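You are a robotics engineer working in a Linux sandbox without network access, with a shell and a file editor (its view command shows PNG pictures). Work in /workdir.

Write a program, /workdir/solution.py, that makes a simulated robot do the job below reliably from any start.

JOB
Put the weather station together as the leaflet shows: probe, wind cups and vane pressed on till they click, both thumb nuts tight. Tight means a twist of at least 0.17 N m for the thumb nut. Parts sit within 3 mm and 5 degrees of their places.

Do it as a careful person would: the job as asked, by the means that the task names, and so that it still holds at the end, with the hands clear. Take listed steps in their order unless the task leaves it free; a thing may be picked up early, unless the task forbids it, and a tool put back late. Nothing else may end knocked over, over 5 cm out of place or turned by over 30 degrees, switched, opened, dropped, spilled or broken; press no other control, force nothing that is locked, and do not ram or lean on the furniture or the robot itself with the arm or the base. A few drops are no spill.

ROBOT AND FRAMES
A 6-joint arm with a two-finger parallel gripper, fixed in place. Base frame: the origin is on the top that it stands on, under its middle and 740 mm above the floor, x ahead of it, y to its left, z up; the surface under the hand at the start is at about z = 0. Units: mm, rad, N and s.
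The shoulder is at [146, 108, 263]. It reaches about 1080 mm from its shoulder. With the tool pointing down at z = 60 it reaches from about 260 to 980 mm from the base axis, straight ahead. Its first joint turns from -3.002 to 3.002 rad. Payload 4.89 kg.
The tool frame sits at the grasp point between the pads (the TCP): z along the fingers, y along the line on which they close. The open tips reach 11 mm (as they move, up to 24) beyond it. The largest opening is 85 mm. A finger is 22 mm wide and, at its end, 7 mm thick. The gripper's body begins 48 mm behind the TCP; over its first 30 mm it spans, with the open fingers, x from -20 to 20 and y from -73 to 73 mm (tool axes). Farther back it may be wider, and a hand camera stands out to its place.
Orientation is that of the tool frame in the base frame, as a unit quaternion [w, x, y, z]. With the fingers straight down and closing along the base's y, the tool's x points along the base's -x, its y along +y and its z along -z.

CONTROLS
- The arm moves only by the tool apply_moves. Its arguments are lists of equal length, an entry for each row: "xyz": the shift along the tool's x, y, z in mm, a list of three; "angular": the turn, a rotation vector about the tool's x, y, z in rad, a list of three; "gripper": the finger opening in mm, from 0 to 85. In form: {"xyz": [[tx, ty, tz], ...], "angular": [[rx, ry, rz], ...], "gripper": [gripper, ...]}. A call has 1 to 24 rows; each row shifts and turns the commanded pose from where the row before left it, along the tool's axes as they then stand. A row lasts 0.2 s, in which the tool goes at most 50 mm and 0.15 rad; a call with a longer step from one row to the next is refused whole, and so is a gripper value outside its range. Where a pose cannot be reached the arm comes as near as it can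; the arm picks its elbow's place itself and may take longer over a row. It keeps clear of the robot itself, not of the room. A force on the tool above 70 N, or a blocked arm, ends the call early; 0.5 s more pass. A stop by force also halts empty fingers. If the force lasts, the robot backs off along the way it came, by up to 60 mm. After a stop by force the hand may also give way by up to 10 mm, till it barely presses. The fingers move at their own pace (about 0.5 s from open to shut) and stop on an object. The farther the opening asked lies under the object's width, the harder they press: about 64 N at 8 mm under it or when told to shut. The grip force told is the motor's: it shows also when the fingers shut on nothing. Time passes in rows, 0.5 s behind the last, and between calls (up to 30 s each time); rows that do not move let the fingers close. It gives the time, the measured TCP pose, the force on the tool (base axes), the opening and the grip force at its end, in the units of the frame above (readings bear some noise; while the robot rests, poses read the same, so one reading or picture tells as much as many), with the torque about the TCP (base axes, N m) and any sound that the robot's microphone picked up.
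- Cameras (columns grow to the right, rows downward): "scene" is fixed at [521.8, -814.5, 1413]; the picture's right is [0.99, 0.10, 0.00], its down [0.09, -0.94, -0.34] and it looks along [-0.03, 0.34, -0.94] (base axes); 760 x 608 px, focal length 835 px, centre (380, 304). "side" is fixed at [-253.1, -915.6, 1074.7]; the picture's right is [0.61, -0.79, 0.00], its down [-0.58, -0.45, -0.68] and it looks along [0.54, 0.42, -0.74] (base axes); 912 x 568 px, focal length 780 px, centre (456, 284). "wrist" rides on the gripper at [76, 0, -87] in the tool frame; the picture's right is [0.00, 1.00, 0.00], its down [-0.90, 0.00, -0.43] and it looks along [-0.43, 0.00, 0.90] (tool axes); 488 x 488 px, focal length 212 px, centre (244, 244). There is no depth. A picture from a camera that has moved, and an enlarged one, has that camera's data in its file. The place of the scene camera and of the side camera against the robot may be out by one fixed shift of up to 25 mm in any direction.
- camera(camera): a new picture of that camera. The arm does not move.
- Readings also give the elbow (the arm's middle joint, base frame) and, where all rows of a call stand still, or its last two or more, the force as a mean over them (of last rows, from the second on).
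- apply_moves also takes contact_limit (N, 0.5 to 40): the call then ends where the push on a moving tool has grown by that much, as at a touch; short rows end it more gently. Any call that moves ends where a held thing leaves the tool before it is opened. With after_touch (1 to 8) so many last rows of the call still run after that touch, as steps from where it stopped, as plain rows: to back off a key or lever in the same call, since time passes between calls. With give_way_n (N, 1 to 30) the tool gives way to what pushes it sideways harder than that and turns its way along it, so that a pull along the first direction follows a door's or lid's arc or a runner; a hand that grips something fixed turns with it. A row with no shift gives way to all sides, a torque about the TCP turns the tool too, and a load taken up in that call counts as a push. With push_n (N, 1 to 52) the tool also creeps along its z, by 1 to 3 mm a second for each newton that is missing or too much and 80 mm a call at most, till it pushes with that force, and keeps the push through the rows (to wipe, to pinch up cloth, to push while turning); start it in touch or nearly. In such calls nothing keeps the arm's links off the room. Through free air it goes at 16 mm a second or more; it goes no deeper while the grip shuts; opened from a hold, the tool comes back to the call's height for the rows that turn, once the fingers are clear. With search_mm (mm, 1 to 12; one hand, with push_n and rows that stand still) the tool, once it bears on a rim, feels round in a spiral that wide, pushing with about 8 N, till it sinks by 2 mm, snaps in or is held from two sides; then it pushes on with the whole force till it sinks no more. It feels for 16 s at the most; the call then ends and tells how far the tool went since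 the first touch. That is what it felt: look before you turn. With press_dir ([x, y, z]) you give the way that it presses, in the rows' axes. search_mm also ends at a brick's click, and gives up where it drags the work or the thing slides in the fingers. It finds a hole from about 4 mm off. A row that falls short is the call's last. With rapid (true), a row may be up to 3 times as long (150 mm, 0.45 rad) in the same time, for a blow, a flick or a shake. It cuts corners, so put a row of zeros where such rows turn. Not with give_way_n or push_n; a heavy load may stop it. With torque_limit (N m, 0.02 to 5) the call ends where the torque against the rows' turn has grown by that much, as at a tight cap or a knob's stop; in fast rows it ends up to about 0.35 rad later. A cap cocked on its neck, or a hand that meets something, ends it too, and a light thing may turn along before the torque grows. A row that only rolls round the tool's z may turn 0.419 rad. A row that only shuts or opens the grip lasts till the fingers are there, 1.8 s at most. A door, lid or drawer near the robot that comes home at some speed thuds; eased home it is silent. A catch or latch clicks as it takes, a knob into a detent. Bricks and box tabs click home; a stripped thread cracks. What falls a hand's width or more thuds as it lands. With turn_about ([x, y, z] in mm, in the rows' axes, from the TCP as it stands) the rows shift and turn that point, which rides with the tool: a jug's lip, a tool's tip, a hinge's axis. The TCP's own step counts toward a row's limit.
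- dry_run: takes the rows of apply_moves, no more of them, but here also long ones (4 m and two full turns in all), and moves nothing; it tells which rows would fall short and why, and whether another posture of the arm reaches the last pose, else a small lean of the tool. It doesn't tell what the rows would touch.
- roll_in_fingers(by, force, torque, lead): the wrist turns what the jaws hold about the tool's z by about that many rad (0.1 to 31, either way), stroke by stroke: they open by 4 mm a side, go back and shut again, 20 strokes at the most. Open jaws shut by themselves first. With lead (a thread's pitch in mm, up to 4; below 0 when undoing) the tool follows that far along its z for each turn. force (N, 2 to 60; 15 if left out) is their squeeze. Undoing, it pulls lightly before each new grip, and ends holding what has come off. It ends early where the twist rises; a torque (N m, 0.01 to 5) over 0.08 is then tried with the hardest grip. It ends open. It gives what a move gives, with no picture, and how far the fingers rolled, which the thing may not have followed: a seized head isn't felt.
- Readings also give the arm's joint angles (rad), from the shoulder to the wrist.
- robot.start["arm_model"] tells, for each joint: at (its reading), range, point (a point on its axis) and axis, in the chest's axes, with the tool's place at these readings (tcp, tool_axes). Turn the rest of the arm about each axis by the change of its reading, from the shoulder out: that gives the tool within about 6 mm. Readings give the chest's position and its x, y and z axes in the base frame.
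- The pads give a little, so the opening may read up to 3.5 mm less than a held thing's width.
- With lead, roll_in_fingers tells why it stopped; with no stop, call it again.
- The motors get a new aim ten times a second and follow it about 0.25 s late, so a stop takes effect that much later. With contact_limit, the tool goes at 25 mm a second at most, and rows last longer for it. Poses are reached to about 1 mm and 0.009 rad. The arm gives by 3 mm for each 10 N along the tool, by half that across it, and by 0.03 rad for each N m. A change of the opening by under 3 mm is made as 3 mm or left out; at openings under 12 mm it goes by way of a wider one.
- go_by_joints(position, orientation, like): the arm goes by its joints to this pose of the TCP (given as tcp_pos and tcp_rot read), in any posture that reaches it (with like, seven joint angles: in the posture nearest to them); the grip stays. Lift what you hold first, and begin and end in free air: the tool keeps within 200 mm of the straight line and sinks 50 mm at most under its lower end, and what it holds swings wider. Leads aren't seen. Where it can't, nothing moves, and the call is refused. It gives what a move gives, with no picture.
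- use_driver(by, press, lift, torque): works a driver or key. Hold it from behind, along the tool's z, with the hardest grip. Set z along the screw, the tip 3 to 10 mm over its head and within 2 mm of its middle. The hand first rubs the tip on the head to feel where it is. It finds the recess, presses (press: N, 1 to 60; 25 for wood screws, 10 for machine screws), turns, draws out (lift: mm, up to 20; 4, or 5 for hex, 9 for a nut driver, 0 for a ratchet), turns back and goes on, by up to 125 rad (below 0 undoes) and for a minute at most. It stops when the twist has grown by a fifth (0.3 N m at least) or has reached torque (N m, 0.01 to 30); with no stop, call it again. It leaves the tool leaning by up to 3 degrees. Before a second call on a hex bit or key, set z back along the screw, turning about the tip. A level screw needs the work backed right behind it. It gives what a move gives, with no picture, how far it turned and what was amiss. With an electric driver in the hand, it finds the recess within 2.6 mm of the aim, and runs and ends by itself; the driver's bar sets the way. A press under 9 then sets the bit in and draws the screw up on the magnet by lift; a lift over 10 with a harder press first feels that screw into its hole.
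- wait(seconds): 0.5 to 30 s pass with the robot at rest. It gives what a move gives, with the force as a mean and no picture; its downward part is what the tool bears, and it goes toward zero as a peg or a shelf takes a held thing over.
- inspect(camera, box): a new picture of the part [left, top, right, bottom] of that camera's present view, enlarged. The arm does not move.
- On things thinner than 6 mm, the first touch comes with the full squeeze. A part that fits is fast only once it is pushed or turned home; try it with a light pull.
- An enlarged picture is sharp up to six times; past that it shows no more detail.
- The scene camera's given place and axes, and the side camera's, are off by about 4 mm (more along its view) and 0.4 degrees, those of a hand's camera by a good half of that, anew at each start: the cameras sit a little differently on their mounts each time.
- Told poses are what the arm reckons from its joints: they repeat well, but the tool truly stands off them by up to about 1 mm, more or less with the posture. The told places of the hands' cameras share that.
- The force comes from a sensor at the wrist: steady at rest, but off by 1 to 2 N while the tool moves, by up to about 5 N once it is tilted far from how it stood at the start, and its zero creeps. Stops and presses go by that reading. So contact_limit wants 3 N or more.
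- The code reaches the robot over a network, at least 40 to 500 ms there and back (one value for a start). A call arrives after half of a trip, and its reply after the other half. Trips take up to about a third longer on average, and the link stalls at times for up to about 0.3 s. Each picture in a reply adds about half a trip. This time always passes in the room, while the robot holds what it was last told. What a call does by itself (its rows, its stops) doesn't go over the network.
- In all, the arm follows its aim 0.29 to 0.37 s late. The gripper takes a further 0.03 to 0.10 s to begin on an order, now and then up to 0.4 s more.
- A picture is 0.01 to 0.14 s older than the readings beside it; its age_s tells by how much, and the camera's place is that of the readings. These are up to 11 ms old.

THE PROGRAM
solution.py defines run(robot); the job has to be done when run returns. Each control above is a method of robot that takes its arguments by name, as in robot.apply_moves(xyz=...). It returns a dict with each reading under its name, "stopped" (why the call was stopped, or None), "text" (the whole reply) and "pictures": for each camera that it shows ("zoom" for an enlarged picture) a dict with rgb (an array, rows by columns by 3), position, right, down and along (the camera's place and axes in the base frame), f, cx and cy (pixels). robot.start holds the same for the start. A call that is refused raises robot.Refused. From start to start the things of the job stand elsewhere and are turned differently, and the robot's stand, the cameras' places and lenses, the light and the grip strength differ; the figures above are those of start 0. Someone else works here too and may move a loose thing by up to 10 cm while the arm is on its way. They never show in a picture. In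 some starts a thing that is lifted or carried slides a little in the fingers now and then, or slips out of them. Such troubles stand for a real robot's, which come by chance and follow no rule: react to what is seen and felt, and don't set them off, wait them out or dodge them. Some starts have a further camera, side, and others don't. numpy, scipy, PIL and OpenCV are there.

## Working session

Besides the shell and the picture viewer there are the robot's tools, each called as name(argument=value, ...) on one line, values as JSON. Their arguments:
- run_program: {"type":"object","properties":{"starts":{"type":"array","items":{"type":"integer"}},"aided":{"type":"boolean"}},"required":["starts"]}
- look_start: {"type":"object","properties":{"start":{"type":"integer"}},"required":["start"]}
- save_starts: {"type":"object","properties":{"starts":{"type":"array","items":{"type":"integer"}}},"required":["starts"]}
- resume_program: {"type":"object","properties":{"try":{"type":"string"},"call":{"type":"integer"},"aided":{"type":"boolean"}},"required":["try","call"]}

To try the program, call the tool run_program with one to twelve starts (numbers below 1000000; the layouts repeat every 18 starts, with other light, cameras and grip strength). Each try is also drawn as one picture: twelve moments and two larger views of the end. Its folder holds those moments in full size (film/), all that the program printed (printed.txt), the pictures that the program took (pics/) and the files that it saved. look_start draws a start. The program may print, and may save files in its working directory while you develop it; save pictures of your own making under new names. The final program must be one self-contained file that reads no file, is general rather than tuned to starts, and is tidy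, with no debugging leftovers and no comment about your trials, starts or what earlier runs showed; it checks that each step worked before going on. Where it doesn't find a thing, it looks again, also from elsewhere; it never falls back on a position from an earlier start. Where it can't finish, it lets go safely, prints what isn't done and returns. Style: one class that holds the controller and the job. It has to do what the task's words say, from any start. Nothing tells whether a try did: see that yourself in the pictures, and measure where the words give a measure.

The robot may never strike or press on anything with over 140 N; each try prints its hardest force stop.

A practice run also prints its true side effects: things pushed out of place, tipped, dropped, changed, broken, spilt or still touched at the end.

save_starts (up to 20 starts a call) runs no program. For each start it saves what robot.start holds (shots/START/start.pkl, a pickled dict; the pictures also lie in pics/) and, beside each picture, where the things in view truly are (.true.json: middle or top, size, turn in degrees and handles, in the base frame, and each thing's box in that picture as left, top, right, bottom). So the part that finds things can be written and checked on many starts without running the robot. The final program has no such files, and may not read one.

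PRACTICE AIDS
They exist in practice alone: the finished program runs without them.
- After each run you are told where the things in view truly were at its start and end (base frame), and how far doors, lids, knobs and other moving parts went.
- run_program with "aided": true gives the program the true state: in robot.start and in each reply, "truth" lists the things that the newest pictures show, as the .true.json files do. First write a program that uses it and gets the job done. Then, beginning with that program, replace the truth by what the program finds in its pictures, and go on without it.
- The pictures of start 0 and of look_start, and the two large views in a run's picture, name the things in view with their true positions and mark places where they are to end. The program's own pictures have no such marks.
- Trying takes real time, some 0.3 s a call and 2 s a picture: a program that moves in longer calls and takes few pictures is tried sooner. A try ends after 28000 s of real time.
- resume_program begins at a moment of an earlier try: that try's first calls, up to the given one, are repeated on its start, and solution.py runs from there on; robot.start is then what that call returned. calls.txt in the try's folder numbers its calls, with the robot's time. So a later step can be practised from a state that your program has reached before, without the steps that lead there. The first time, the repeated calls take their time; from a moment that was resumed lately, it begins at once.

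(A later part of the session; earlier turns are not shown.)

View /workdir/dev/view/a.png

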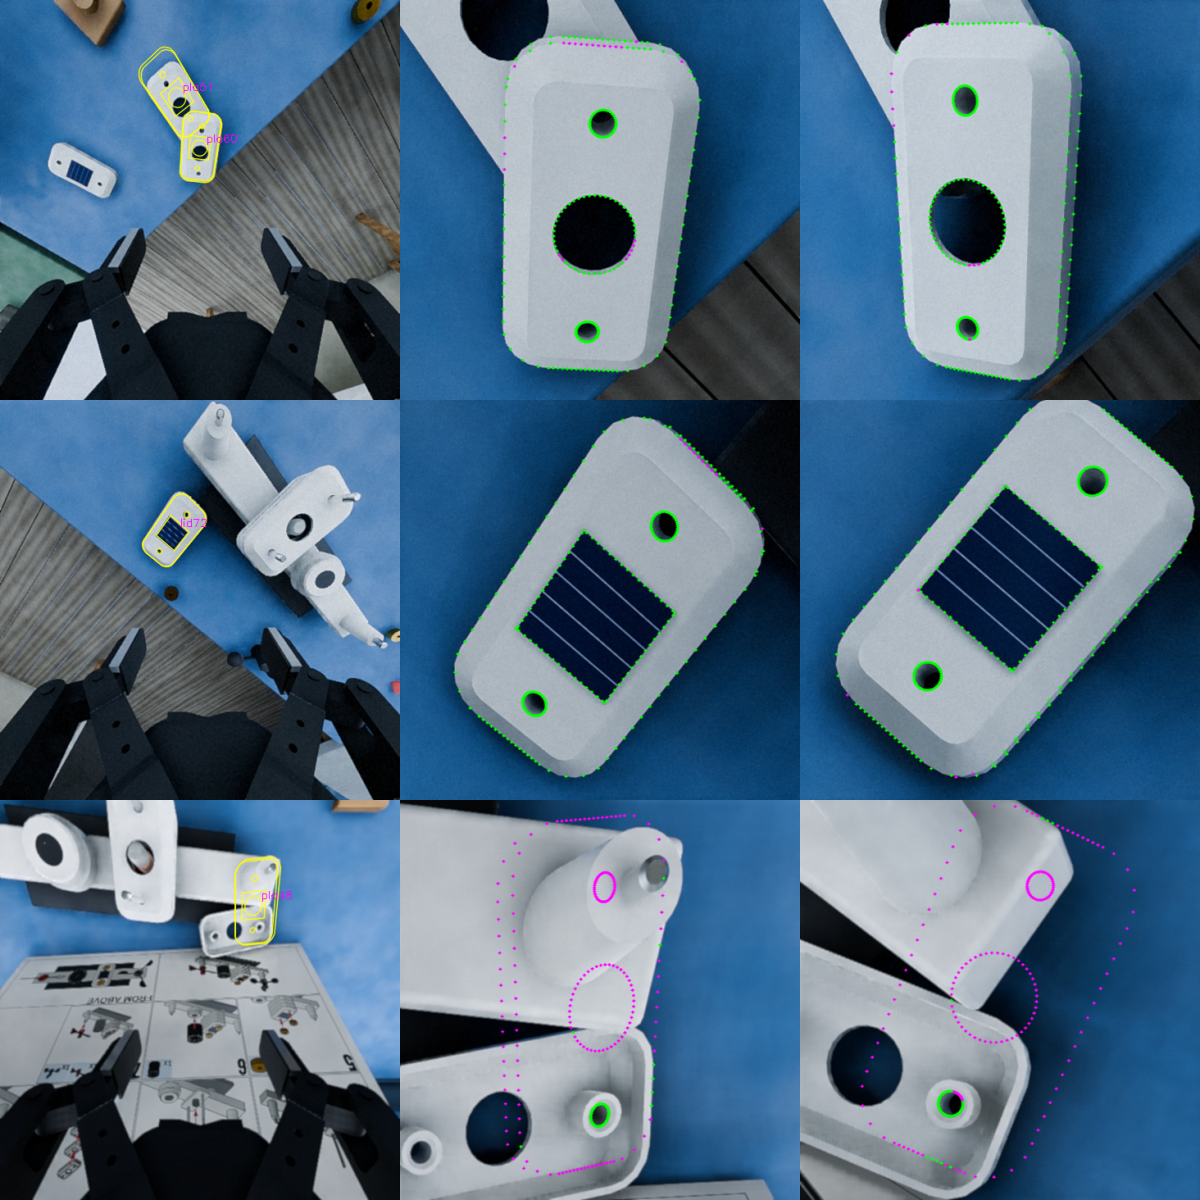

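```bash
cd /workdir; wc -l dev/src/*; cat dev/mk.sh; sed -n 1,330p dev/src/60_ctrl.py
```

```text
  211 dev/src/10_geom.py
  137 dev/src/20_parts.py
  115 dev/src/25_arm.py
  113 dev/src/30_vision.py
  168 dev/src/40_detect.py
  117 dev/src/50_plan.py
  881 dev/src/60_ctrl.py
 1742 total
#!/bin/sh
cd /workdir; cat dev/src/*.py $* > solution.py; python3 -m py_compile solution.py


# ---------------------------------------------------------------- the controller

APPROACH, SAFE_HEIGHT, WIDE_OPEN = 45, 400, 85
NUT_TORQUE, THREAD_PITCH, PRESS_FORCE = .26, 1, 52
MOST_LEAN = (.05, .05, .075)
SOCKET_PLAY = np.vstack([COMPASS[::4] * .02, COMPASS[::2] * .05, COMPASS * .085, COMPASS * .12])
FIXED, CONVINCING, STATION_SHIFT, LEANING, MOST_SLANT = 1e-5, .36, 42, 1.2, 1.74


class Assembler:
    """Drives the robot through the job. A step that goes wrong raises RuntimeError and is tried anew."""

    def __init__(self, robot):
        self.robot, self.done = robot, 0
        self.troubles = (RuntimeError, ValueError, robot.Refused)
        self.clicked = self.leaflet_measured = self.sparing_leaflet = False
        self.note(robot.start)
        self.opening = WIDE_OPEN
        self.lenses = {name: make_view(robot.start["pictures"][name]) for name in ("wrist", "scene")}
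        self.mount = inverse(self.tool) @ self.lenses["wrist"].told
        self.fixes = {name: np.eye(4) for name in self.lenses}
        self.station = self.leaflet = self.leaflet_home = self.held = self.overview = self.fallen = None
        self.station_shift = np.zeros(3)
        self.things, self.fitted, self.bearings, self.mishaps = [], [], [], []

    # ------------------------------------------------------------ moving

    def note(self, reply):
        self.tool = pose(reply["tcp_pos"], Rotation.from_quat(np.roll(reply["tcp_rot"], -1)).as_rotvec())
        self.joints = np.delete(reply["joint angles"], 2)
        self.width, self.force = reply["gripper_width"], np.array(reply["ft_force"])
        self.clicked |= any(sound in str(reply.get("heard")) for sound in ("snap", "click"))
        return reply

    def send(self, *poses, **options):
        """Moves the tool along straight lines through these poses; tells whether a touch ended the move."""
        path = [self.tool]
        for goal in poses:
            start = path[-1]
            count = int(max(apart(start, goal) / 45, norm(turn_of(inverse(start) @ goal)) / .14)) + 1
            path += [between(start, goal, (k + 1) / count) for k in range(count)]
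        rows = [inverse(a) @ b for a, b in zip(path, path[1:])]
        for first in range(0, len(rows), 24):
            batch = rows[first:first + 24]
            reply = self.note(self.robot.apply_moves(
                xyz=[row[:3, 3].round(3).tolist() for row in batch],
                angular=[turn_of(row).round(5).tolist() for row in batch],
                gripper=[float(self.opening)] * len(batch), **options))
            if reply["stopped"]:
                if "contact_limit" in options and "as much as was asked" in reply["stopped"]:
                    return True
                raise RuntimeError(reply["stopped"])
        return False

    def settle(self, goal, tolerance=.35):
        """Corrects the tool's pose until it reads as the goal."""
        for _ in range(5):
            miss = self.tool[:3, 3] - goal[:3, 3]
            if norm(miss * (1, 1, .4)) < tolerance and norm(turn_of(inverse(goal) @ self.tool)) < .008:
                return
            self.send(goal, goal)

    def set_fingers(self, opening):
        if opening != self.opening:
            self.opening = opening
            self.send(*[self.tool] * 4)

    def held_thing(self):
        return thing_at(self.held.kind, self.tool @ self.held.frame)

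    def table(self):
        """The height of the table top as the arm reckons it."""
        return self.station.frame[2, 3] if self.station else 0

    def built(self):
        """The station with what is fitted to it."""
        if not self.station:
            return []
        return [self.station] + [thing_at(each.kind, self.station.frame @ each.frame) for each in self.fitted]

    def obstacles(self, without=None):
        solids = STAND + shape_of(*self.built(), *(thing for thing in self.things if thing is not without))
        return solids + (grown(shape_of(self.leaflet), 3) if self.leaflet else [])

    def room(self, path, opening, solids, load=None, margins=None):
        """The narrowest gap that the hand, its load and the arm leave at these joint angles."""
        if any(joints is None for joints in path):
            return -99.
        hand = hand_balls(round(opening))
        if load:
            hand = np.vstack([hand, dots(load) + (0, 0, 0, 1)])
        spheres = np.vstack([np.vstack([moved(links(joints)[-1], hand) + (0, 0, 0, margin),
                                        arm_balls(joints) + (0, 0, 0, margin / 2)])
                             for joints, margin in zip(path, margins or [0] * len(path))])
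        heights = spheres[:, 2] - spheres[:, 3] - self.table()
        return min(clearance(spheres, solids), heights[(spheres[:, 3] > 7) | (heights < 0)].min())

    def route(self, goal):
        """Joint angles along a free way to the goal, as low as may be, or None."""
        end, solids, opening = joints_for(goal), self.obstacles(), self.width
        if self.room([end], opening, solids, self.held) < 1:
            return None
        least = min(1, self.room([self.joints], opening, solids, self.held) - 2)
        for berth, stops in product((18, 5), detours(self.tool, goal, self.held)):
            if any(joints is None for joints in stops):
                continue
            path = sweep([self.joints, *stops, end])
            tools = [links(joints)[-1] for joints in path]
            margins = [berth * min(1, apart(tool, tools[0]) / 90, apart(tool, goal) / 90) for tool in tools]
            if self.room(path, opening, solids, self.held, margins) > least:
                return path
        return None

    def travel(self, goal):
        """Goes to the goal through free air; tells whether there was a way."""
        path = self.route(goal)
        if path is None:
            return False
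        model_error = self.tool[:3, 3] - links(self.joints)[-1][:3, 3]
        tools = [pose(model_error * (1 - k / len(path))) @ links(joints)[-1] for k, joints in enumerate(path)]
        if self.leaflet and shoulder_gap([joints[0] for joints in path], shape_of(self.leaflet)) < 0:
            if self.sparing_leaflet:
                return False
            self.leaflet_measured = False
        self.send(*tools[1:], goal)
        if apart(self.tool, goal) > 12:
            raise RuntimeError("the arm did not get where it was sent")
        return True

    def wariness(self, tool):
        """A cost for tool poses like those in which something has gone wrong."""
        return sum(2 for bad in self.mishaps if apart(tool, bad) < 70 and norm(turn_of(inverse(bad) @ tool)) < .3)

    def travel_to_any(self, choices, suits=lambda goal: True):
        """Goes to the cheapest of these (pose, cost) choices that suits and can be reached."""
        ranked = [(cost + np.abs(joints - self.joints)[[0, 3, 4, 5]].sum() / 3 + strain(joints) + self.wariness(goal), k, goal)
                  for k, (goal, cost) in enumerate(choices) if (joints := joints_for(goal)) is not None]
        return any(map(self.travel, islice((goal for cost, _, goal in sorted(ranked) if cost < 99 and suits(goal)), 30)))

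    # ------------------------------------------------------------ looking

    def look(self, camera="wrist", points=None):
        """A new picture, enlarged round these points if any are given, with the robot marked in it."""
        if points is None:
            picture = self.robot.camera(camera=camera)["pictures"][camera]
        else:
            lens = self.lenses[camera]
            pixels = project(lens, points, self.tool @ self.mount @ self.fixes[camera])
            limit = np.array(lens.rgb.shape[1::-1])
            size = int(np.clip(np.ptp(pixels, axis=0).max() + 14, limit.max() / 6 + 1, limit.min()))
            corner = np.clip((pixels.min(0) + pixels.max(0) - size) / 2, 0, limit - size).astype(int)
            picture = self.robot.inspect(camera=camera, box=np.r_[corner, corner + size].tolist())["pictures"]["zoom"]
        view = make_view(picture, self.fixes[camera])
        view.hiders = placed(self.tool, hand_shape(self.width))
        if camera == "wrist":
            blank_out(view, np.zeros((0, 4)), view.hiders)
        else:
            body = np.vstack([arm_balls(self.joints), moved(self.tool, hand_balls(WIDE_OPEN))])
            blank_out(view, body + (0, 0, 0, 14 if self.station else 26), STAND)
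        return view

    def look_down_at(self, point, distance, past=()):
        """Takes the hand camera to where it sees a point past the stand, the leaflet and these things, if it can."""
        hiders = STAND + shape_of(*past, *([self.leaflet] if self.leaflet else []))

        def unhidden(tool):
            return clearance(balls(point, carry(tool, CAMERA[:3, 3]), (3, 30), 80), hiders) > 0

        return self.travel_to_any(viewpoints(point, distance), unhidden)

    def look_closely(self, thing):
        return self.look("wrist", carry(thing.frame, PARTS[thing.kind].points))

    def measure(self, thing, views, slack, turning=True):
        """Refines where a thing stands, known to `slack` mm; tells whether the views show it there."""
        others = [each for each in self.built() + self.things if apart(each.frame, thing.frame) > .01]
        others = shape_of(*others, *([self.held_thing()] if self.held else []))
        model, pivot, start = PARTS[thing.kind], pose(middle_of(thing)), thing.frame
        spread = (slack, slack, FIXED, FIXED, FIXED)
        if thing.kind == "vane" and lean_of(start) > 1:
            spread = (slack, slack, .15, .04, .04)
        elif askew(start):
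            pivot, spread = pose(start[:3, 3]), slack * np.array([.5, .5, .5, .025, .025])
        values, thing.score = fit_edges([altered(view, hiders=view.hiders + others) for view in views], model.shape,
                                        lambda v, seen: (nudged(start, pivot, v), seen.frame),
                                        (*spread, slack / model.radius if turning else FIXED), slack)
        if thing.score > CONVINCING:
            thing.frame = nudged(start, pivot, values)
        return thing.score > CONVINCING

    def measure_among(self, thing, views, starts, slack):
        """Measures a thing from each of these (pose, bonus) starts and keeps the best; tells whether that convinces."""
        results = []
        for start, bonus in starts:
            thing.frame = start
            self.measure(thing, views, slack)
            results.append((thing.score + bonus, thing.score, thing.frame))
        _, thing.score, thing.frame = max(results, key=lambda result: result[0])
        return thing.score > CONVINCING

    def update_things(self, view, centre, radius):
        """Replaces what is known of the loose things round a point by what this view shows."""
        blank_out(view, np.zeros((0, 4)), shape_of(*self.built()) + (shape_of(self.leaflet)[:1] if self.leaflet else []))
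        kinds = sorted({"holder", *(step.kind for step in STEPS[self.done:])})
        found = [thing_at(each.kind, raised(each.frame, self.table()), each.score)
                 for each in detect(view, kinds, centre, radius, fallen=self.fallen)]
        bare = colour_maps(view)["table"] > 0

        def superseded(old):
            covered = outline(view, old)
            return (covered.any() and bare[covered].mean() > .6) or any(
                (covered & outline(view, new)).sum() > .25 * covered.sum() > 0 for new in found)

        self.things = [old for old in self.things if old.kind in kinds and not superseded(old)] + found
        return found

    def survey(self):
        """Puts a scene picture together from two with the arm in different places."""
        if self.tool[2, 3] < 150:
            self.travel_to_any((raised(self.tool, height), -height / 100) for height in (100, 200))
        view = self.look("scene")
        if not self.bearings:
            sighted = detect(view, ["station", "plate", "vane", "funnel", "wheel"], SHOULDER * (1, 1, 0), 1050)
            self.bearings = [np.arctan2(*(middle_of(each) - SHOULDER)[1::-1]) for each in sighted if each.score > .55]
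            self.bearings = self.bearings or [self.joints[0] + .3]
        asides = []
        for bearing in np.linspace(min(self.bearings), max(self.bearings), 7):
            goal = spin(Z, bearing) @ pose((440, 0, SAFE_HEIGHT)) @ DOWN
            goal[:2, 3] += SHOULDER[:2]
            trial = altered(view, shown=np.ones_like(view.shown))
            blank_out(trial, arm_balls(joints_for(goal)) + (0, 0, 0, 30), [])
            asides.append((goal, 400 * np.mean((trial.shown + view.shown) == 0)))
        self.travel_to_any(asides)
        second = self.look("scene")
        view.rgb = np.where(second.shown[..., None] > 0, second.rgb, view.rgb)
        view.shown, view.hiders = np.maximum(view.shown, second.shown), []
        view.bare = colour_maps(view)["table"] > 0
        self.overview = view
        return view

    def find_station(self):
        """Finds the station in the scene camera, then measures it with the hand camera."""
        self.station = None
        for _ in range(3):
            view = self.survey()
            for rough in detect(view, ["station"], SHOULDER * (1, 1, 0), 1050)[:2]:
                self.leaflet = self.leaflet or self.find_leaflet(view, rough)
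                if self.look_down_at(middle_of(rough), 400):
                    close = self.look()
                    for station in detect(close, ["station"], middle_of(rough), 130)[:1]:
                        if self.measure(station, [close], 5):
                            self.station = station
                            return rough
        raise RuntimeError("the station is not to be seen")

    @staticmethod
    def find_leaflet(view, station):
        view = altered(view, shown=view.shown.copy())
        blank_out(view, np.zeros((0, 4)), shape_of(station))

        def faces_station(frame):
            away = (frame[:3, 3] - middle_of(station))[:2]
            return norm(away) > 140 and unit(away) @ frame[:2, 1] > .7

        best = None
        for leaflet in detect(view, ["leaflet"], middle_of(station), 540, faces_station):
            start = leaflet.frame
            values, share = fit_edges([view], PARTS["leaflet"].shape, lambda v, seen: (nudged(start, start, v), seen.frame),
                                      (15, 15, 1, 1e-3, 1e-3, .1), 16)
            if not best or leaflet.score + share > best.score:
                best = thing_at("leaflet", nudged(start, start, values) if share > .3 else start, leaflet.score + share)
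        return best

    def check_leaflet(self):
        """Measures the leaflet with the hand camera, since the arm passes closely over it; tells whether it could."""
        known, seen, self.leaflet_measured = self.leaflet, None, True
        if known and self.look_down_at(carry(known.frame, (0, -70, 190)), 400):
            view = self.look()
            found = detect(view, ["leaflet"], middle_of(known), 150, lambda frame: frame[:3, 0] @ known.frame[:3, 0] > .8)
            seen = next((each for each in found + [known] if self.measure(each, [view], 12)), None)
        self.leaflet, self.leaflet_measured = seen or known, True
        return seen is not None

    def slide_leaflet(self, goal):
        """Takes the leaflet by its upper edge and slides it to a place."""
        if self.leaflet_home is None:
            self.leaflet_home = self.leaflet.frame[:3, 3]
        edge = self.leaflet.frame @ BOARD @ pose((0, 156, -1.5))
        self.slide(self.leaflet, [edge @ pose(X * along, X * PI / 2) @ spin(Y, lean) @ spin(Z, turn)
                                  for along, lean, turn in product((0, 60), (0, .4, -.4), (0, PI))],
                   44, (goal - self.leaflet.frame[:3, 3]) * (1, 1, 0))
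        if not self.check_leaflet() or norm((goal - self.leaflet.frame[:3, 3])[:2]) > 15:
            raise RuntimeError("the leaflet did not go where it was slid")

    def clear_shoulder(self):
        """Slides the leaflet aside, for the time being, if it stands where the shoulder's housing would sweep it off."""
        def gap(shift):
            return shoulder_gap(np.arange(-2, 1.2, .04), placed(pose(shift), shape_of(self.leaflet)))

        view = self.look("scene")
        for rough in detect(view, ["station"], SHOULDER * (1, 1, 0), 1050)[:1]:
            self.leaflet = self.find_leaflet(view, rough)
        self.sparing_leaflet = True
        with suppress(*self.troubles):
            if self.leaflet and gap(0 * X) < 15 and self.check_leaflet() and gap(0 * X) < -4:
                far = next((far for far in range(15, 120, 5) if gap(aside(self.leaflet) * far) > 12), 120)
                self.slide_leaflet(self.leaflet.frame[:3, 3] + aside(self.leaflet) * far)
        self.sparing_leaflet = False
        self.leaflet = self.leaflet if self.leaflet_measured else None

    def calibrate(self):
        """Measures the station, and the hand camera's true place on the gripper, in views from all sides."""
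        views, start = [], self.station.frame
        first = yaw_of(self.tool @ DOWN) + self.joints[5]
        for x, turn, lean in ((40, 2.4, 0), (40, 1.6, .6), (SPEED_X + 20, .8, 0), (40, .8, 0), (40, 0, .6),
                              (VANE_X - 20, -.8, 0), (40, -.8, 0), (40, -1.6, .6), (40, -2.4, 0)):
            points = carry(start, list(product((x - 75, x + 75), (-45, 45), (50, ROD_TOP))))
            facing = spin(Z, first + turn) @ spin(Y, -lean) @ DOWN
            if any(self.travel(facing_point(facing, points.mean(0), distance)) for distance in (215, 260)):
                views.append(self.look("wrist", points))
                views[-1].hiders += shape_of(*self.built()[1:])
        if len(views) < 3:
            raise RuntimeError("the hand cannot get round the station")
        values, share = fit_edges(views, PARTS["station"].shape,
                                  lambda v, seen: (nudged(start, start, v), seen.told @ pose(v[6:9], v[9:])),
                                  (4, 4, 2, FIXED, FIXED, .02, 2.5, 2.5, 4, .005, .005, .005), 6)
        if share < CONVINCING:
            raise RuntimeError("the views of the station do not agree")
```

```bash
cd /workdir; sed -n 330,620p dev/src/60_ctrl.py
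```

```text
            raise RuntimeError("the views of the station do not agree")
        self.station.frame, self.fixes["wrist"] = nudged(start, start, values), pose(values[6:9], values[9:])

    def register_overview(self, rough):
        """Corrects the scene camera's place so that it shows the station where it truly is."""
        view = self.overview
        start = pose((middle_of(self.station) - middle_of(rough)) * (1, 1, 0)) @ view.frame
        values, share = fit_edges([view], PARTS["station"].shape, lambda v, seen: (self.station.frame, pose(v) @ start),
                                  (4, 4, 12), 6)
        view.frame = pose(values) @ start if share > .3 else start
        self.fixes["scene"] = inverse(view.told) @ view.frame

    def take_stock(self):
        """Measures the station and the cameras, and notes the loose things; tells whether it could."""
        try:
            rough = self.find_station()
            self.calibrate()
        except self.troubles as error:
            print(f"station: {error}")
            return False
        self.register_overview(rough)
        if not self.leaflet_measured:
            self.leaflet = self.find_leaflet(self.overview, self.station)
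        self.update_things(self.overview, middle_of(self.station), 900)
        return True

    def prepare(self):
        self.send(raised(self.tool, max(0, SAFE_HEIGHT - self.tool[2, 3])))
        self.clear_shoulder()
        if not any(self.take_stock() for _ in range(3)):
            raise RuntimeError("the station could not be measured")

    def sight(self, kind, point):
        """Looks round a point from above; returns the thing of this kind that lies nearest to it, if any."""
        if not self.look_down_at(np.append(point[:2], 8), 270, [self.station]):
            return None
        self.set_fingers(WIDE_OPEN)
        view = self.look()
        found = [thing for thing in self.update_things(view, point, 190) if thing.kind == kind]
        for thing in sorted(found, key=lambda thing: norm(middle_of(thing) - point)):
            views, starts = [self.look_closely(thing)], [(thing.frame, 0)]
            if kind == self.fallen and abs(thing.frame[2, 2]) > .9:
                if self.travel_to_any(each for each in viewpoints(middle_of(thing), 210) if lean_of(each[0]) < PI - .45):
                    views.append(self.look_closely(thing))
                starts = landings(thing, self.table())
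            if self.measure_among(thing, views, starts, 3):
                return thing
        return None

    def bare_table(self, point, radius):
        """What share of a ring round a point the scene camera has shown as bare table."""
        pixels = project(self.overview, point + COMPASS * radius).astype(int)
        pixels = pixels[in_picture(self.overview, pixels)]
        return self.overview.bare[pixels[:, 1], pixels[:, 0]].sum() / len(COMPASS)

    def find(self, kind):
        """A loose thing of this kind, measured closely: looked for where it was seen, then everywhere."""
        for again in (False, True):
            if again:
                self.update_things(self.survey(), middle_of(self.station), 900)
            guesses = [thing for thing in self.things if thing.kind == kind]
            for guess in sorted(guesses, key=lambda thing: remoteness(middle_of(thing)) / 10 - thing.score):
                thing = self.sight(kind, middle_of(guess))
                if thing:
                    return thing
        beam_ends = carry(self.station.frame, [X * (SPEED_X - 16), X * (VANE_X + 16)])
        round_about = carry(self.station.frame, list(product((40, -200, 280, -440, 520), (-130, 130), [0])))
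        for point in [*beam_ends, *(spot for spot in round_about if self.bare_table(spot, 90) > .3)]:
            thing = self.sight(kind, point)
            if thing:
                return thing
        raise RuntimeError(f"no loose {kind} is to be seen")

    # ------------------------------------------------------------ taking things

    def plan(self, thing, targets, rise):
        """The best way to take a thing and bring it down, from `rise` above, to one of these (pose, cost) targets."""
        width, solids = PARTS[thing.kind].width, self.obstacles(without=thing)
        beside = solids + shape_of(thing)

        @by_pose
        def unease(tool):
            return strain(joints_for(tool)) + self.wariness(tool)

        @by_pose
        def taking(tool):
            path = [joints_for(backed(tool, distance)) for distance in (0, 15, 30, APPROACH)]
            return min((crowding(self.room(path, width + spare, beside)) + cost + strain(path[-1]), width + spare)
                       for spare, cost in ((18, 0), (10, .3)))

        @by_pose
        def setting(tool):
            path = [joints_for(backed(tool, distance)) for distance in (20, APPROACH)]
            path += [joints_for(raised(tool, height)) for height in np.arange(0, rise + 55, 10)]
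            return crowding(min(self.room(path, width + spare, solids) for spare in (0, 10))) + strain(path[-1])

        frames, costs, options = np.array([frame for frame, _ in targets]), np.array([cost for _, cost in targets]), []
        for tool, pick_cost in grasps(thing, self.table(), firm=rise > 0) if targets else ():
            ends = frames @ inverse(thing.frame) @ tool
            slants = np.arccos(np.clip(-ends[:, 2, 2], -1, 1))
            totals = costs + pick_cost + unease(tool) + 3 * slants ** 2 + .5 * (ends[:, 2, 0] > .3)
            options += [(totals[k], tool, ends[k], frames[k]) for k in np.flatnonzero((slants < MOST_SLANT) & (totals < 50))]
        best, lowest = None, 50
        for cost, tool, end, target in sorted(options, key=lambda option: option[0]):
            if cost > lowest - .1:
                break
            if (cost := cost + taking(tool)[0]) < lowest and (cost := cost + unease(end)) < lowest:
                if (cost := cost + setting(end)) < lowest:
                    best, lowest = SimpleNamespace(grasp=inverse(thing.frame) @ tool, opening=taking(tool)[1], target=target), cost
        return best

    def pick(self, thing, plan):
        """Takes the thing as planned, lifts it a little and measures how it sits in the fingers."""
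        model = PARTS[thing.kind]
        self.set_fingers(plan.opening)
        if not self.travel(backed(thing.frame @ plan.grasp, APPROACH)):
            self.mishaps.append(thing.frame @ plan.grasp)
            raise RuntimeError(f"there is no free way to the {thing.kind}")
        if not self.measure(thing, [self.look_closely(thing)], 1.5):
            raise RuntimeError(f"the {thing.kind} is no longer where it was")
        goal = thing.frame @ plan.grasp
        self.send(backed(goal, 22))
        self.send(backed(goal, 4), contact_limit=6)
        if apart(self.tool, goal) < 7:
            self.settle(backed(goal, 3), .5)
            self.send(goal, contact_limit=6)
        if apart(self.tool, goal) > 2.5:
            self.send(backed(goal, APPROACH))
            raise RuntimeError(f"the fingers met something on their way to the {thing.kind}")
        self.set_fingers(model.width - 7)
        if not -4 < self.width - model.width < 2:
            self.set_fingers(plan.opening)
            self.send(backed(goal, APPROACH))
            raise RuntimeError(f"the fingers did not close on the {thing.kind}")
        self.things = [other for other in self.things if other is not thing]
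        self.overview.bare |= cv2.dilate(outline(self.overview, thing).astype(np.uint8), np.ones((9, 9))) > 0
        self.held = thing_at(thing.kind, inverse(self.tool) @ thing.frame, 0)
        self.held.frame[1, 3] -= carry(self.held.frame, Z * model.pinch)[1]
        self.send(raised(self.tool, 14 if thing.frame[2, 3] > DECK else 2), contact_limit=10)
        self.send(backed(self.tool, APPROACH))
        self.measure_held()

    def measure_held(self):
        """Measures how the held thing sits in the fingers, searching more widely where it seems to have slid."""
        model, known = PARTS[self.held.kind], self.held.frame
        if self.width < model.width - 4.5:
            raise RuntimeError(f"the {self.held.kind} has slipped out of the fingers")
        view = self.look_closely(self.held_thing())
        view.hiders = view.hiders + shape_of(*self.built())
        pivot = pose(carry(known, Z * model.pinch))

        def refit(start, slack, freedom=1.):
            values, share = fit_edges([view], model.shape, lambda v, seen: (self.tool @ nudged(start, pivot, v), seen.frame),
                                      freedom * np.array([slack, .3, slack / 2, .01, slack / 40, slack / 120]), slack)
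            return thing_at(self.held.kind, nudged(start, pivot, values), share)

        best = refit(known, 1.8)
        if self.held.score:
            unmoved = refit(known, 1, FIXED)
            best = unmoved if unmoved.score > best.score - .12 else best
        if best.score < .55:
            slid = max((refit(nudged(known, pivot, (x, 0, z, 0, tilt, 0)), 4)
                        for x, z, tilt in product((-5, 0, 5), (0, 6), (-.2, 0, .2))), key=lambda found: found.score)
            best = slid if slid.score > best.score + .2 else best
        if best.score < CONVINCING:
            raise RuntimeError(f"the {self.held.kind} does not sit in the fingers as it should")
        self.held = best

    def drag(self, thing):
        """Slides a thing toward open table with the shut finger tips pressed on its top; tells whether there was a way."""
        solids, body = self.obstacles(without=thing), dots(thing)
        middle = np.append(middle_of(thing)[:2], body[:, 2].max())
        beside_bore = thing.frame[:3, 1] * 22 * (thing.kind == "plate")
        shifts = []
        for shift in np.vstack([COMPASS * 70, COMPASS * 130]):
            gaps = [clearance(moved(pose(shift * share), body), solids) for share in np.linspace(0, 1, 7)]
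            if min(gaps) > min(3, gaps[0] - 1):
                shifts.append((remoteness(middle + shift) - gaps[-1] / 40, shift))
        self.set_fingers(0)
        for _, shift in sorted(shifts, key=lambda each: each[0])[:8]:
            def free(goal):
                path = [joints_for(pose(shift * share - Z * 25) @ goal) for share in np.linspace(0, 1, 7)]
                return self.room(path, 0, solids) > 2 and max(map(strain, path)) < 99

            spot = middle + beside_bore * np.sign(beside_bore @ shift)
            if self.travel_to_any(((raised(tool, 25), cost) for tool, cost in fingertip_poses(spot)), free):
                if not (self.measure(thing, [self.look_closely(thing)], 3) and self.send(raised(self.tool, -35), contact_limit=3)):
                    raise RuntimeError(f"the {thing.kind} is no longer where it was")
                self.send(*(pose(shift * k / 12) @ self.tool for k in range(1, 13)),
                          push_n=5, press_dir=(-self.tool[2, :3]).tolist())
                thing.frame = pose(shift) @ thing.frame
                self.send(raised(self.tool, 40))
                return True
        return False

    def slide(self, thing, grips, opening, shift):
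        """Takes a big thing by one of these grips and slides it along the table."""
        solids = self.obstacles()

        def free(goal):
            return self.room([joints_for(backed(goal, -depth)) for depth in range(0, 91, 15)], opening, solids) > 3

        self.set_fingers(opening)
        if not self.travel_to_any(((backed(grip, 90), k / 20) for k, grip in enumerate(grips)), free):
            raise RuntimeError(f"the fingers cannot get at the {thing.kind}")
        above = self.tool
        if self.send(backed(above, -90), contact_limit=6):
            self.send(above)
            raise RuntimeError(f"the fingers met something on their way to the {thing.kind}")
        self.set_fingers(0)
        self.send(*(pose(shift * k / 12) @ self.tool for k in range(1, 13)))
        thing.frame = pose(shift) @ thing.frame
        self.set_fingers(opening)
        self.send(backed(self.tool, 90))

    def slide_station(self, shift):
        """Takes the station by its beam and slides it along the table."""
        frame, opening = self.station.frame, BEAM_WIDTH + 16
        if clearance(moved(pose(shift), dots(self.station)), shape_of(*self.things)) < 2:
            raise RuntimeError("there is no room to slide the station")
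        self.slide(self.station, [frame @ pose((along, 0, 34 + tip_reach(opening)), Z * turn) @ spin(Y, lean) @ DOWN
                                  for lean, along, turn in product((0, .25, -.25), (-60, 42.5, 145), (0, PI))], opening, shift)
        self.station_shift = self.station_shift + shift
        self.calibrate()

    def uncover(self, thing):
        """Slides the station a little off a thing that lies under one of its beam's ends."""
        x, y, _ = carry(inverse(self.station.frame), middle_of(thing))
        if abs(y) > 50 or not SPEED_X - 85 < x < VANE_X + 85 or norm(self.station_shift) > 2.5 * STATION_SHIFT:
            raise RuntimeError(f"the fingers cannot get at the {thing.kind}")
        self.slide_station(self.station.frame[:3, 0] * STATION_SHIFT * np.sign(RAIN_X - x))

    def make_way(self, step, thing):
        """Slides the leaflet aside, for the time being, if it keeps the arm from a thing; tells whether it did."""
        known = self.leaflet
        for far in (50, 90) if known else ():
            self.leaflet = shifted = altered(known, frame=pose(aside(known) * far) @ known.frame)
            helps = self.plan(thing, self.seats(step), step.rise) or self.plan(thing, self.parking(thing.kind), 0)
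            self.leaflet = known
            if helps and clearance(dots(self.station), shape_of(shifted)) > 5:
                self.slide_leaflet(shifted.frame[:3, 3])
                return True
        return False

    def holding_at(self, frame):
        """The tool pose that puts the held thing in this pose."""
        return frame @ inverse(self.held.frame)

    def let_go(self):
        """Opens the fingers and draws them back; returns the thing where it was left."""
        thing, self.held = self.held_thing(), None
        self.set_fingers(PARTS[thing.kind].width + 10)
        self.send(backed(self.tool, APPROACH))
        return thing

    def parking(self, kind, as_fallen=True):
        """The poses in which a thing can be left on bare table in easy reach, with a cost for each.

        One that has landed upside down is left leaning, so that it tips over the right way, or else as it is.
        """
        model, solids, spots = PARTS[kind], self.obstacles(), []
        rests = [(rest, 0) for rest in model.rests]
        for fall in model.falls if kind == self.fallen else ():
            if lean_of(fall) < 2:
                rests.append((fall, 0))
            else:
                lowest = carry(spin(X, LEANING), model.hulls)[..., 2].min()
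                rests += [(raised(spin(X, LEANING), drop - lowest), drop / 10) for drop in (0, 25)] + [(fall, 18)] * as_fallen
        for x, y in product(range(-480, 570, 40), range(-240, 250, 40)):
            spot = carry(self.station.frame, (x, y, 0))
            if remoteness(spot) < 2.5 and self.bare_table(spot, model.radius + 25) > .9:
                gap = clearance(balls(spot, spot + Z * 60, model.radius + 30, 3), solids)
                spots.append((remoteness(spot) + norm(spot - self.tool[:3, 3]) / 400 - gap / 15 + 3, x, y, gap))
        chosen = []
        for cost, x, y, gap in sorted(spots):
            spot = self.station.frame @ pose((x, y, 0))
            if gap > -10 and len(chosen) < 9 and all(apart(spot, other) > 75 for _, other in chosen):
                chosen.append((cost, spot))
        return [(spot @ spin(Z, turn) @ pose(-carry(rest, model.middle) * (1, 1, 0)) @ rest, cost + extra)
                for (cost, spot), (rest, extra), turn in product(chosen, rests, np.arange(12) * PI / 6)]

    def put_down(self, step):
        """Lays the held thing on the table, if possible so that it can be taken on from there."""
        solids, righted = self.obstacles(), self.parking(step.kind, as_fallen=False)
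        goals = [(raised(tool, 25), cost + 3 * (PI - lean_of(tool)) ** 2) for frame, cost in self.parking(step.kind)
                 if PI - lean_of(tool := self.holding_at(frame)) < MOST_SLANT]

        def roomy(goal):
            return self.room([joints_for(raised(goal, -25)), joints_for(backed(goal, 25))], self.width + 10, solids) > -.5

        def handy(goal):
```

```bash
cd /workdir; sed -n 620,890p dev/src/60_ctrl.py
```

```text
        def handy(goal):
            thing = thing_at(step.kind, raised(goal, -25) @ self.held.frame)
            if not roomy(goal):
                return False
            if lean_of(thing.frame) > 2:
                return self.plan(thing, righted, 0)
            return abs(lean_of(thing.frame) - LEANING) < .1 or self.plan(thing, self.seats(step), step.rise)

        if not (self.travel_to_any(goals, handy) or self.travel_to_any(goals, roomy)):
            raise RuntimeError(f"there is nowhere to put the {step.kind} down")
        self.send(raised(self.tool, -29), contact_limit=4)
        self.things.append(self.let_go())

    # ------------------------------------------------------------ fitting things

    def seats(self, step):
        """The poses in which a part may be set on its place, with a cost for each; the vane may be turned later."""
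        period = PARTS[step.kind].period
        turns = np.arange(0, 2 * PI - .01, period if 0 < period < 2 * PI else PI / 6)
        return [(self.station.frame @ step.seat @ spin(Z, turn), 2 * (period == 2 * PI and turn > 0)) for turn in turns]

    def check_station(self, step, seat):
        """Measures the station afresh round a place, with the held thing carried above or beside it."""
        hover = self.holding_at(raised(self.station.frame @ seat, step.rise + 25))
        mark = step.seat[:3, 3] + Z * step.rise

        def merit(tool):
            hiders = placed(tool, hand_shape(self.width) + shape_of(self.held)) + shape_of(*self.built()[1:])
            seen = visible_edges(altered(self.lenses["wrist"], frame=tool @ self.mount, hiders=hiders),
                                 PARTS["station"].shape, self.station.frame)
            return (seen.scale * np.exp(-norm(seen.points - mark) / 40)).sum() * unit(seen.eye - mark)[2] ** 4

        vantages = [pose(shift) @ hover for shift in (0 * X, *COMPASS[::2] * 40, *COMPASS[1::2] * 80 + Z * 20)]
        points = mark + np.array(list(product((-50, 50), (-45, 45), (-30, 0))))
        for vantage in islice(filter(self.travel, sorted(vantages, key=merit, reverse=True)), 2):
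            if self.measure(self.station, [self.look("wrist", carry(self.station.frame, points))], 2.5, turning=False):
                return
        raise RuntimeError("the station is not to be seen where it was")

    def set_on(self, step, seat):
        """Lowers the held thing onto its place by touch; where it catches at the entry, tries round about."""
        for attempt, offset in enumerate(((0, 0), (0, 0), (1, 0), (-1, 0), (0, 1), (0, -1), (2, 0), (-2, 0))):
            if attempt < 2:
                self.check_station(step, seat)
            sideways = unit(self.holding_at(self.station.frame @ seat)[:3, 1] * (1, 1, 0))
            frame = pose(.9 * (offset[0] * np.cross(sideways, Z) + offset[1] * sideways)) @ self.station.frame @ seat
            if not self.travel(self.holding_at(raised(frame, step.rise + 15))):
                self.mishaps.append(self.holding_at(frame))
                raise RuntimeError(f"there is no free way to the place of the {step.name}")
            self.measure_held()
            above = self.holding_at(raised(frame, step.rise + 3))
            if not self.send(above, contact_limit=5):
                self.settle(above)
                stop = step.rest - 1.5 if step.fastening == "click" else -4
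                self.send(raised(self.tool, stop - step.rise - 3), contact_limit=7)
            if (inverse(frame) @ self.held_thing().frame)[2, 3] < step.rest + 2:
                return
            self.send(raised(above, 12), contact_limit=15)
        raise RuntimeError(f"the {step.name} would not go on")

    @staticmethod
    def turned_off(step, frame):
        """Whether a part that is to be pressed home points the wrong way in this pose on the station."""
        period = PARTS[step.kind].period
        return step.fastening == "click" and period > 0 and abs(wrap(yaw_of(frame), period)) > .045

    def leave_on(self, step, seat):
        """Records that a part now rests on the station."""
        self.fitted.append(altered(thing_at(step.kind, raised(seat, step.rest)), fast=not step.fastening, tries=0))

    def bring(self, step, thing):
        """Takes a part to its place and leaves it there; where it lies awkwardly, only moves it somewhere better."""
        if plan := self.plan(thing, self.seats(step), step.rise):
            seat = inverse(self.station.frame) @ plan.target
            self.pick(thing, plan)
            self.set_on(step, seat)
            self.leave_on(step, seat)
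            self.let_go()
        elif plan := self.plan(thing, self.parking(thing.kind), 0):
            self.pick(thing, plan)
            self.put_down(step)
        elif not (self.make_way(step, thing) or self.drag(thing)):
            self.uncover(thing)

    def check_part(self, step):
        """Looks at the part last set on the station and notes how it is turned; forgets it if it is not there."""
        for distance in (190, 230, 170):
            thing = self.built()[-1]
            starts = [(thing.frame @ pose(turn=lean), 0) for lean in (SOCKET_PLAY if step.kind == "probe" else [0 * X])]
            if self.look_down_at(middle_of(thing), distance) and self.measure_among(
                    thing, [self.look_closely(thing)], starts, 1.2 if step.kind == "probe" else 2):
                record = self.fitted[-1]
                record.frame = record.frame @ spin(Z, yaw_of(inverse(self.station.frame @ record.frame) @ thing.frame))
                return thing
            self.mishaps.append(self.tool)
        self.fitted.pop()
        raise RuntimeError(f"the {thing.kind} is not on the station")

    def hover_over(self, step, height, opening):
        """Takes the upright hand to a part's place, with the tips of these fingers `height` above its seat."""
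        goal = self.station.frame @ step.seat @ pose(Z * (height + tip_reach(opening)))
        self.set_fingers(opening)
        if not self.travel_to_any((goal @ spin(Z, turn) @ pose(Z * 25) @ DOWN, 0) for turn in np.arange(12) * PI / 6):
            raise RuntimeError(f"there is no free way to the {step.name}")
        goal = goal @ spin(Z, yaw_of(inverse(goal) @ self.tool @ DOWN)) @ DOWN
        if self.send(goal, contact_limit=6):
            raise RuntimeError(f"the fingers met something above the {step.name}")
        self.settle(goal)
        return goal

    def feel_top(self, step):
        """Touches a part's top with the shut fingers and tells how far it stands off its seat."""
        margin = step.rest + 6
        above = self.hover_over(step, PARTS[step.kind].top + margin, 0)
        self.send(backed(above, -margin - 4), contact_limit=3)
        return margin - apart(self.tool, above)

    def press_home(self, step, thing):
        """Pushes a part down in small steps until it clicks, drawing its top back on the way if it leans."""
        self.feel_top(step)
        self.clicked, start, unloaded, depth = False, self.tool, self.force, 0
        back = -thing.frame[:3, 2] * (1, 1, 0) * PARTS[step.kind].top
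        with suppress(RuntimeError):
            while not self.clicked and depth < 36 and norm(self.force - unloaded) < PRESS_FORCE:
                depth += 2
                self.send(*[pose(back / 2 * (depth in (4, 6)) - 2 * Z) @ self.tool] * 2)
        self.send(raised(self.tool, depth - (start - self.tool)[2, 3] + 12))
        if not self.clicked and self.feel_top(step) > step.rest / 2:
            raise RuntimeError(f"the {step.name} did not click")
        self.send(backed(self.tool, 25))

    def tighten(self, step):
        """Runs the nut down its rod until the twist reaches the torque, and feels that it is seated."""
        opening, height = PARTS["nut"].width + 10, self.fitted[-1].frame[2, 3] - step.seat[2, 3]
        above = self.hover_over(step, 24, opening)
        for _ in range(4):
            goal = backed(above, max(height + 3.5, 5) - 24)
            if self.send(pose(goal[:3, 3] - self.tool[:3, 3]) @ self.tool, contact_limit=6):
                raise RuntimeError(f"the fingers met something at the {step.name}")
            self.settle(pose(goal[:3, 3] - self.tool[:3, 3]) @ self.tool)
            reply = self.note(self.robot.roll_in_fingers(by=31 if height > 3 else 16, force=15, torque=NUT_TORQUE,
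                                                         lead=THREAD_PITCH))
            height -= reply["fingers rolled"] / (2 * PI) * THREAD_PITCH
            if reply["stopped"]:
                break
        self.send(backed(self.tool, APPROACH))
        height = self.feel_top(step)
        self.send(backed(self.tool, 25))
        self.fitted[-1].frame = raised(step.seat, max(height, 0))
        if "torque" not in str(reply["stopped"]) or height > 1.5:
            raise RuntimeError(f"the {step.name} did not come tight")

    # ------------------------------------------------------------ the job

    def relocate_station(self):
        """Makes sure that the station stands where it stood, and else measures it anew."""
        if not self.look_down_at(middle_of(self.station), 400):
            raise RuntimeError("there is no free way to the station")
        seen, known = altered(self.station), self.station.frame
        if self.measure(seen, [self.look()], 4) and norm(carry(seen.frame - known, [X * SPEED_X, X * VANE_X])).max() < 4:
            return
        for found in detect(self.look(), ["station"], middle_of(seen), 200, lambda frame: frame[:3, 0] @ known[:3, 0] > .5)[:1]:
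            self.station.frame = raised(found.frame, known[2, 3])
            if not self.measure(self.station, [self.look()], 6):
                self.station.frame = known
        self.calibrate()

    def recover(self, step):
        """Gets the hand clear and empty, and makes sure of where the station is."""
        self.send(*[self.tool] * 3)
        if self.held and self.width < PARTS[self.held.kind].width - 4.5:
            lost, self.held, self.fallen = self.held_thing(), None, self.held.kind
            place = inverse(self.station.frame @ step.seat) @ lost.frame
            if norm(place[:2, 3]) < 4 and len(self.fitted) == self.done:
                self.leave_on(step, step.seat @ spin(Z, yaw_of(place)))
            else:
                self.things.append(thing_at(lost.kind, pose(middle_of(lost) * (1, 1, 0)) @ PARTS[lost.kind].rests[0], 2))
        if not self.held:
            self.set_fingers(min(WIDE_OPEN, self.width + 6))
            self.send(backed(self.tool, 25), contact_limit=20)
        self.send(raised(self.tool, np.clip(190 - self.tool[2, 3], 0, 110)), contact_limit=20)
        self.relocate_station()
        if self.held:
            self.put_down(step)

    def advance(self, step):
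        """Does what is next for a step of the leaflet; tells whether the step is now seen to be done."""
        if len(self.fitted) == self.done:
            if not self.leaflet_measured:
                self.check_leaflet()
            self.bring(step, self.find(step.kind))
            return False
        thing, record = self.check_part(step), self.fitted[-1]
        if self.turned_off(step, record.frame) and not record.fast:
            self.fitted.pop()
            self.things.append(thing)
            self.bring(step, thing)
        elif not record.fast or lean_of(thing.frame) > MOST_LEAN[min(record.tries, 2)]:
            record.tries += 1
            if step.fastening == "click":
                self.press_home(step, thing)
            else:
                self.tighten(step)
            record.frame, record.fast = raised(record.frame, (step.seat - record.frame)[2, 3]), True
        elif norm(self.station_shift) > STATION_SHIFT + 1:
            self.slide_station(-self.station_shift)
        else:
            return True
        return False

    def fit(self, step):
        """Carries out one step of the leaflet, in as many rounds as it takes."""
        self.mishaps, errors, troubled = [], [], False
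        for _ in range(20):
            try:
                if troubled:
                    self.recover(step)
                troubled = False
                if self.advance(step):
                    return
            except self.troubles as error:
                print(f"{step.name}: {error}")
                self.mishaps.append(self.tool)
                errors.append(str(error))
                troubled = True
                if errors.count(str(error)) > 3:
                    break
        raise RuntimeError(f"the {step.name} could not be fitted")

    def stand_down(self):
        """Sets down what the fingers hold on whatever is below it, and lifts the hand clear."""
        if self.held:
            self.send(raised(self.tool, -self.tool[2, 3]), contact_limit=4)
            self.let_go()
        self.send(raised(self.tool, max(0, 250 - self.tool[2, 3])), contact_limit=15)

    def put_leaflet_back(self):
        for _ in range(3):
            with suppress(*self.troubles):
                self.sparing_leaflet = False
                self.check_leaflet()
                self.sparing_leaflet = shoulder_gap(self.joints[:1], shape_of(self.leaflet)) > 0
                return self.slide_leaflet(self.leaflet_home)
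        print("Not done: the leaflet is not back in its place.")

    def work(self):
        try:
            self.prepare()
            for step in STEPS[self.done:]:
                self.fit(step)
                self.done += 1
            print("The weather station is assembled.")
        except self.troubles as error:
            print(f"Stopped: {error}. Not done: {', '.join(step.name for step in STEPS[self.done:])}.")
        with suppress(*self.troubles):
            self.stand_down()
        if self.leaflet_home is not None:
            self.put_leaflet_back()


def run(robot):
    Assembler(robot).work()
```

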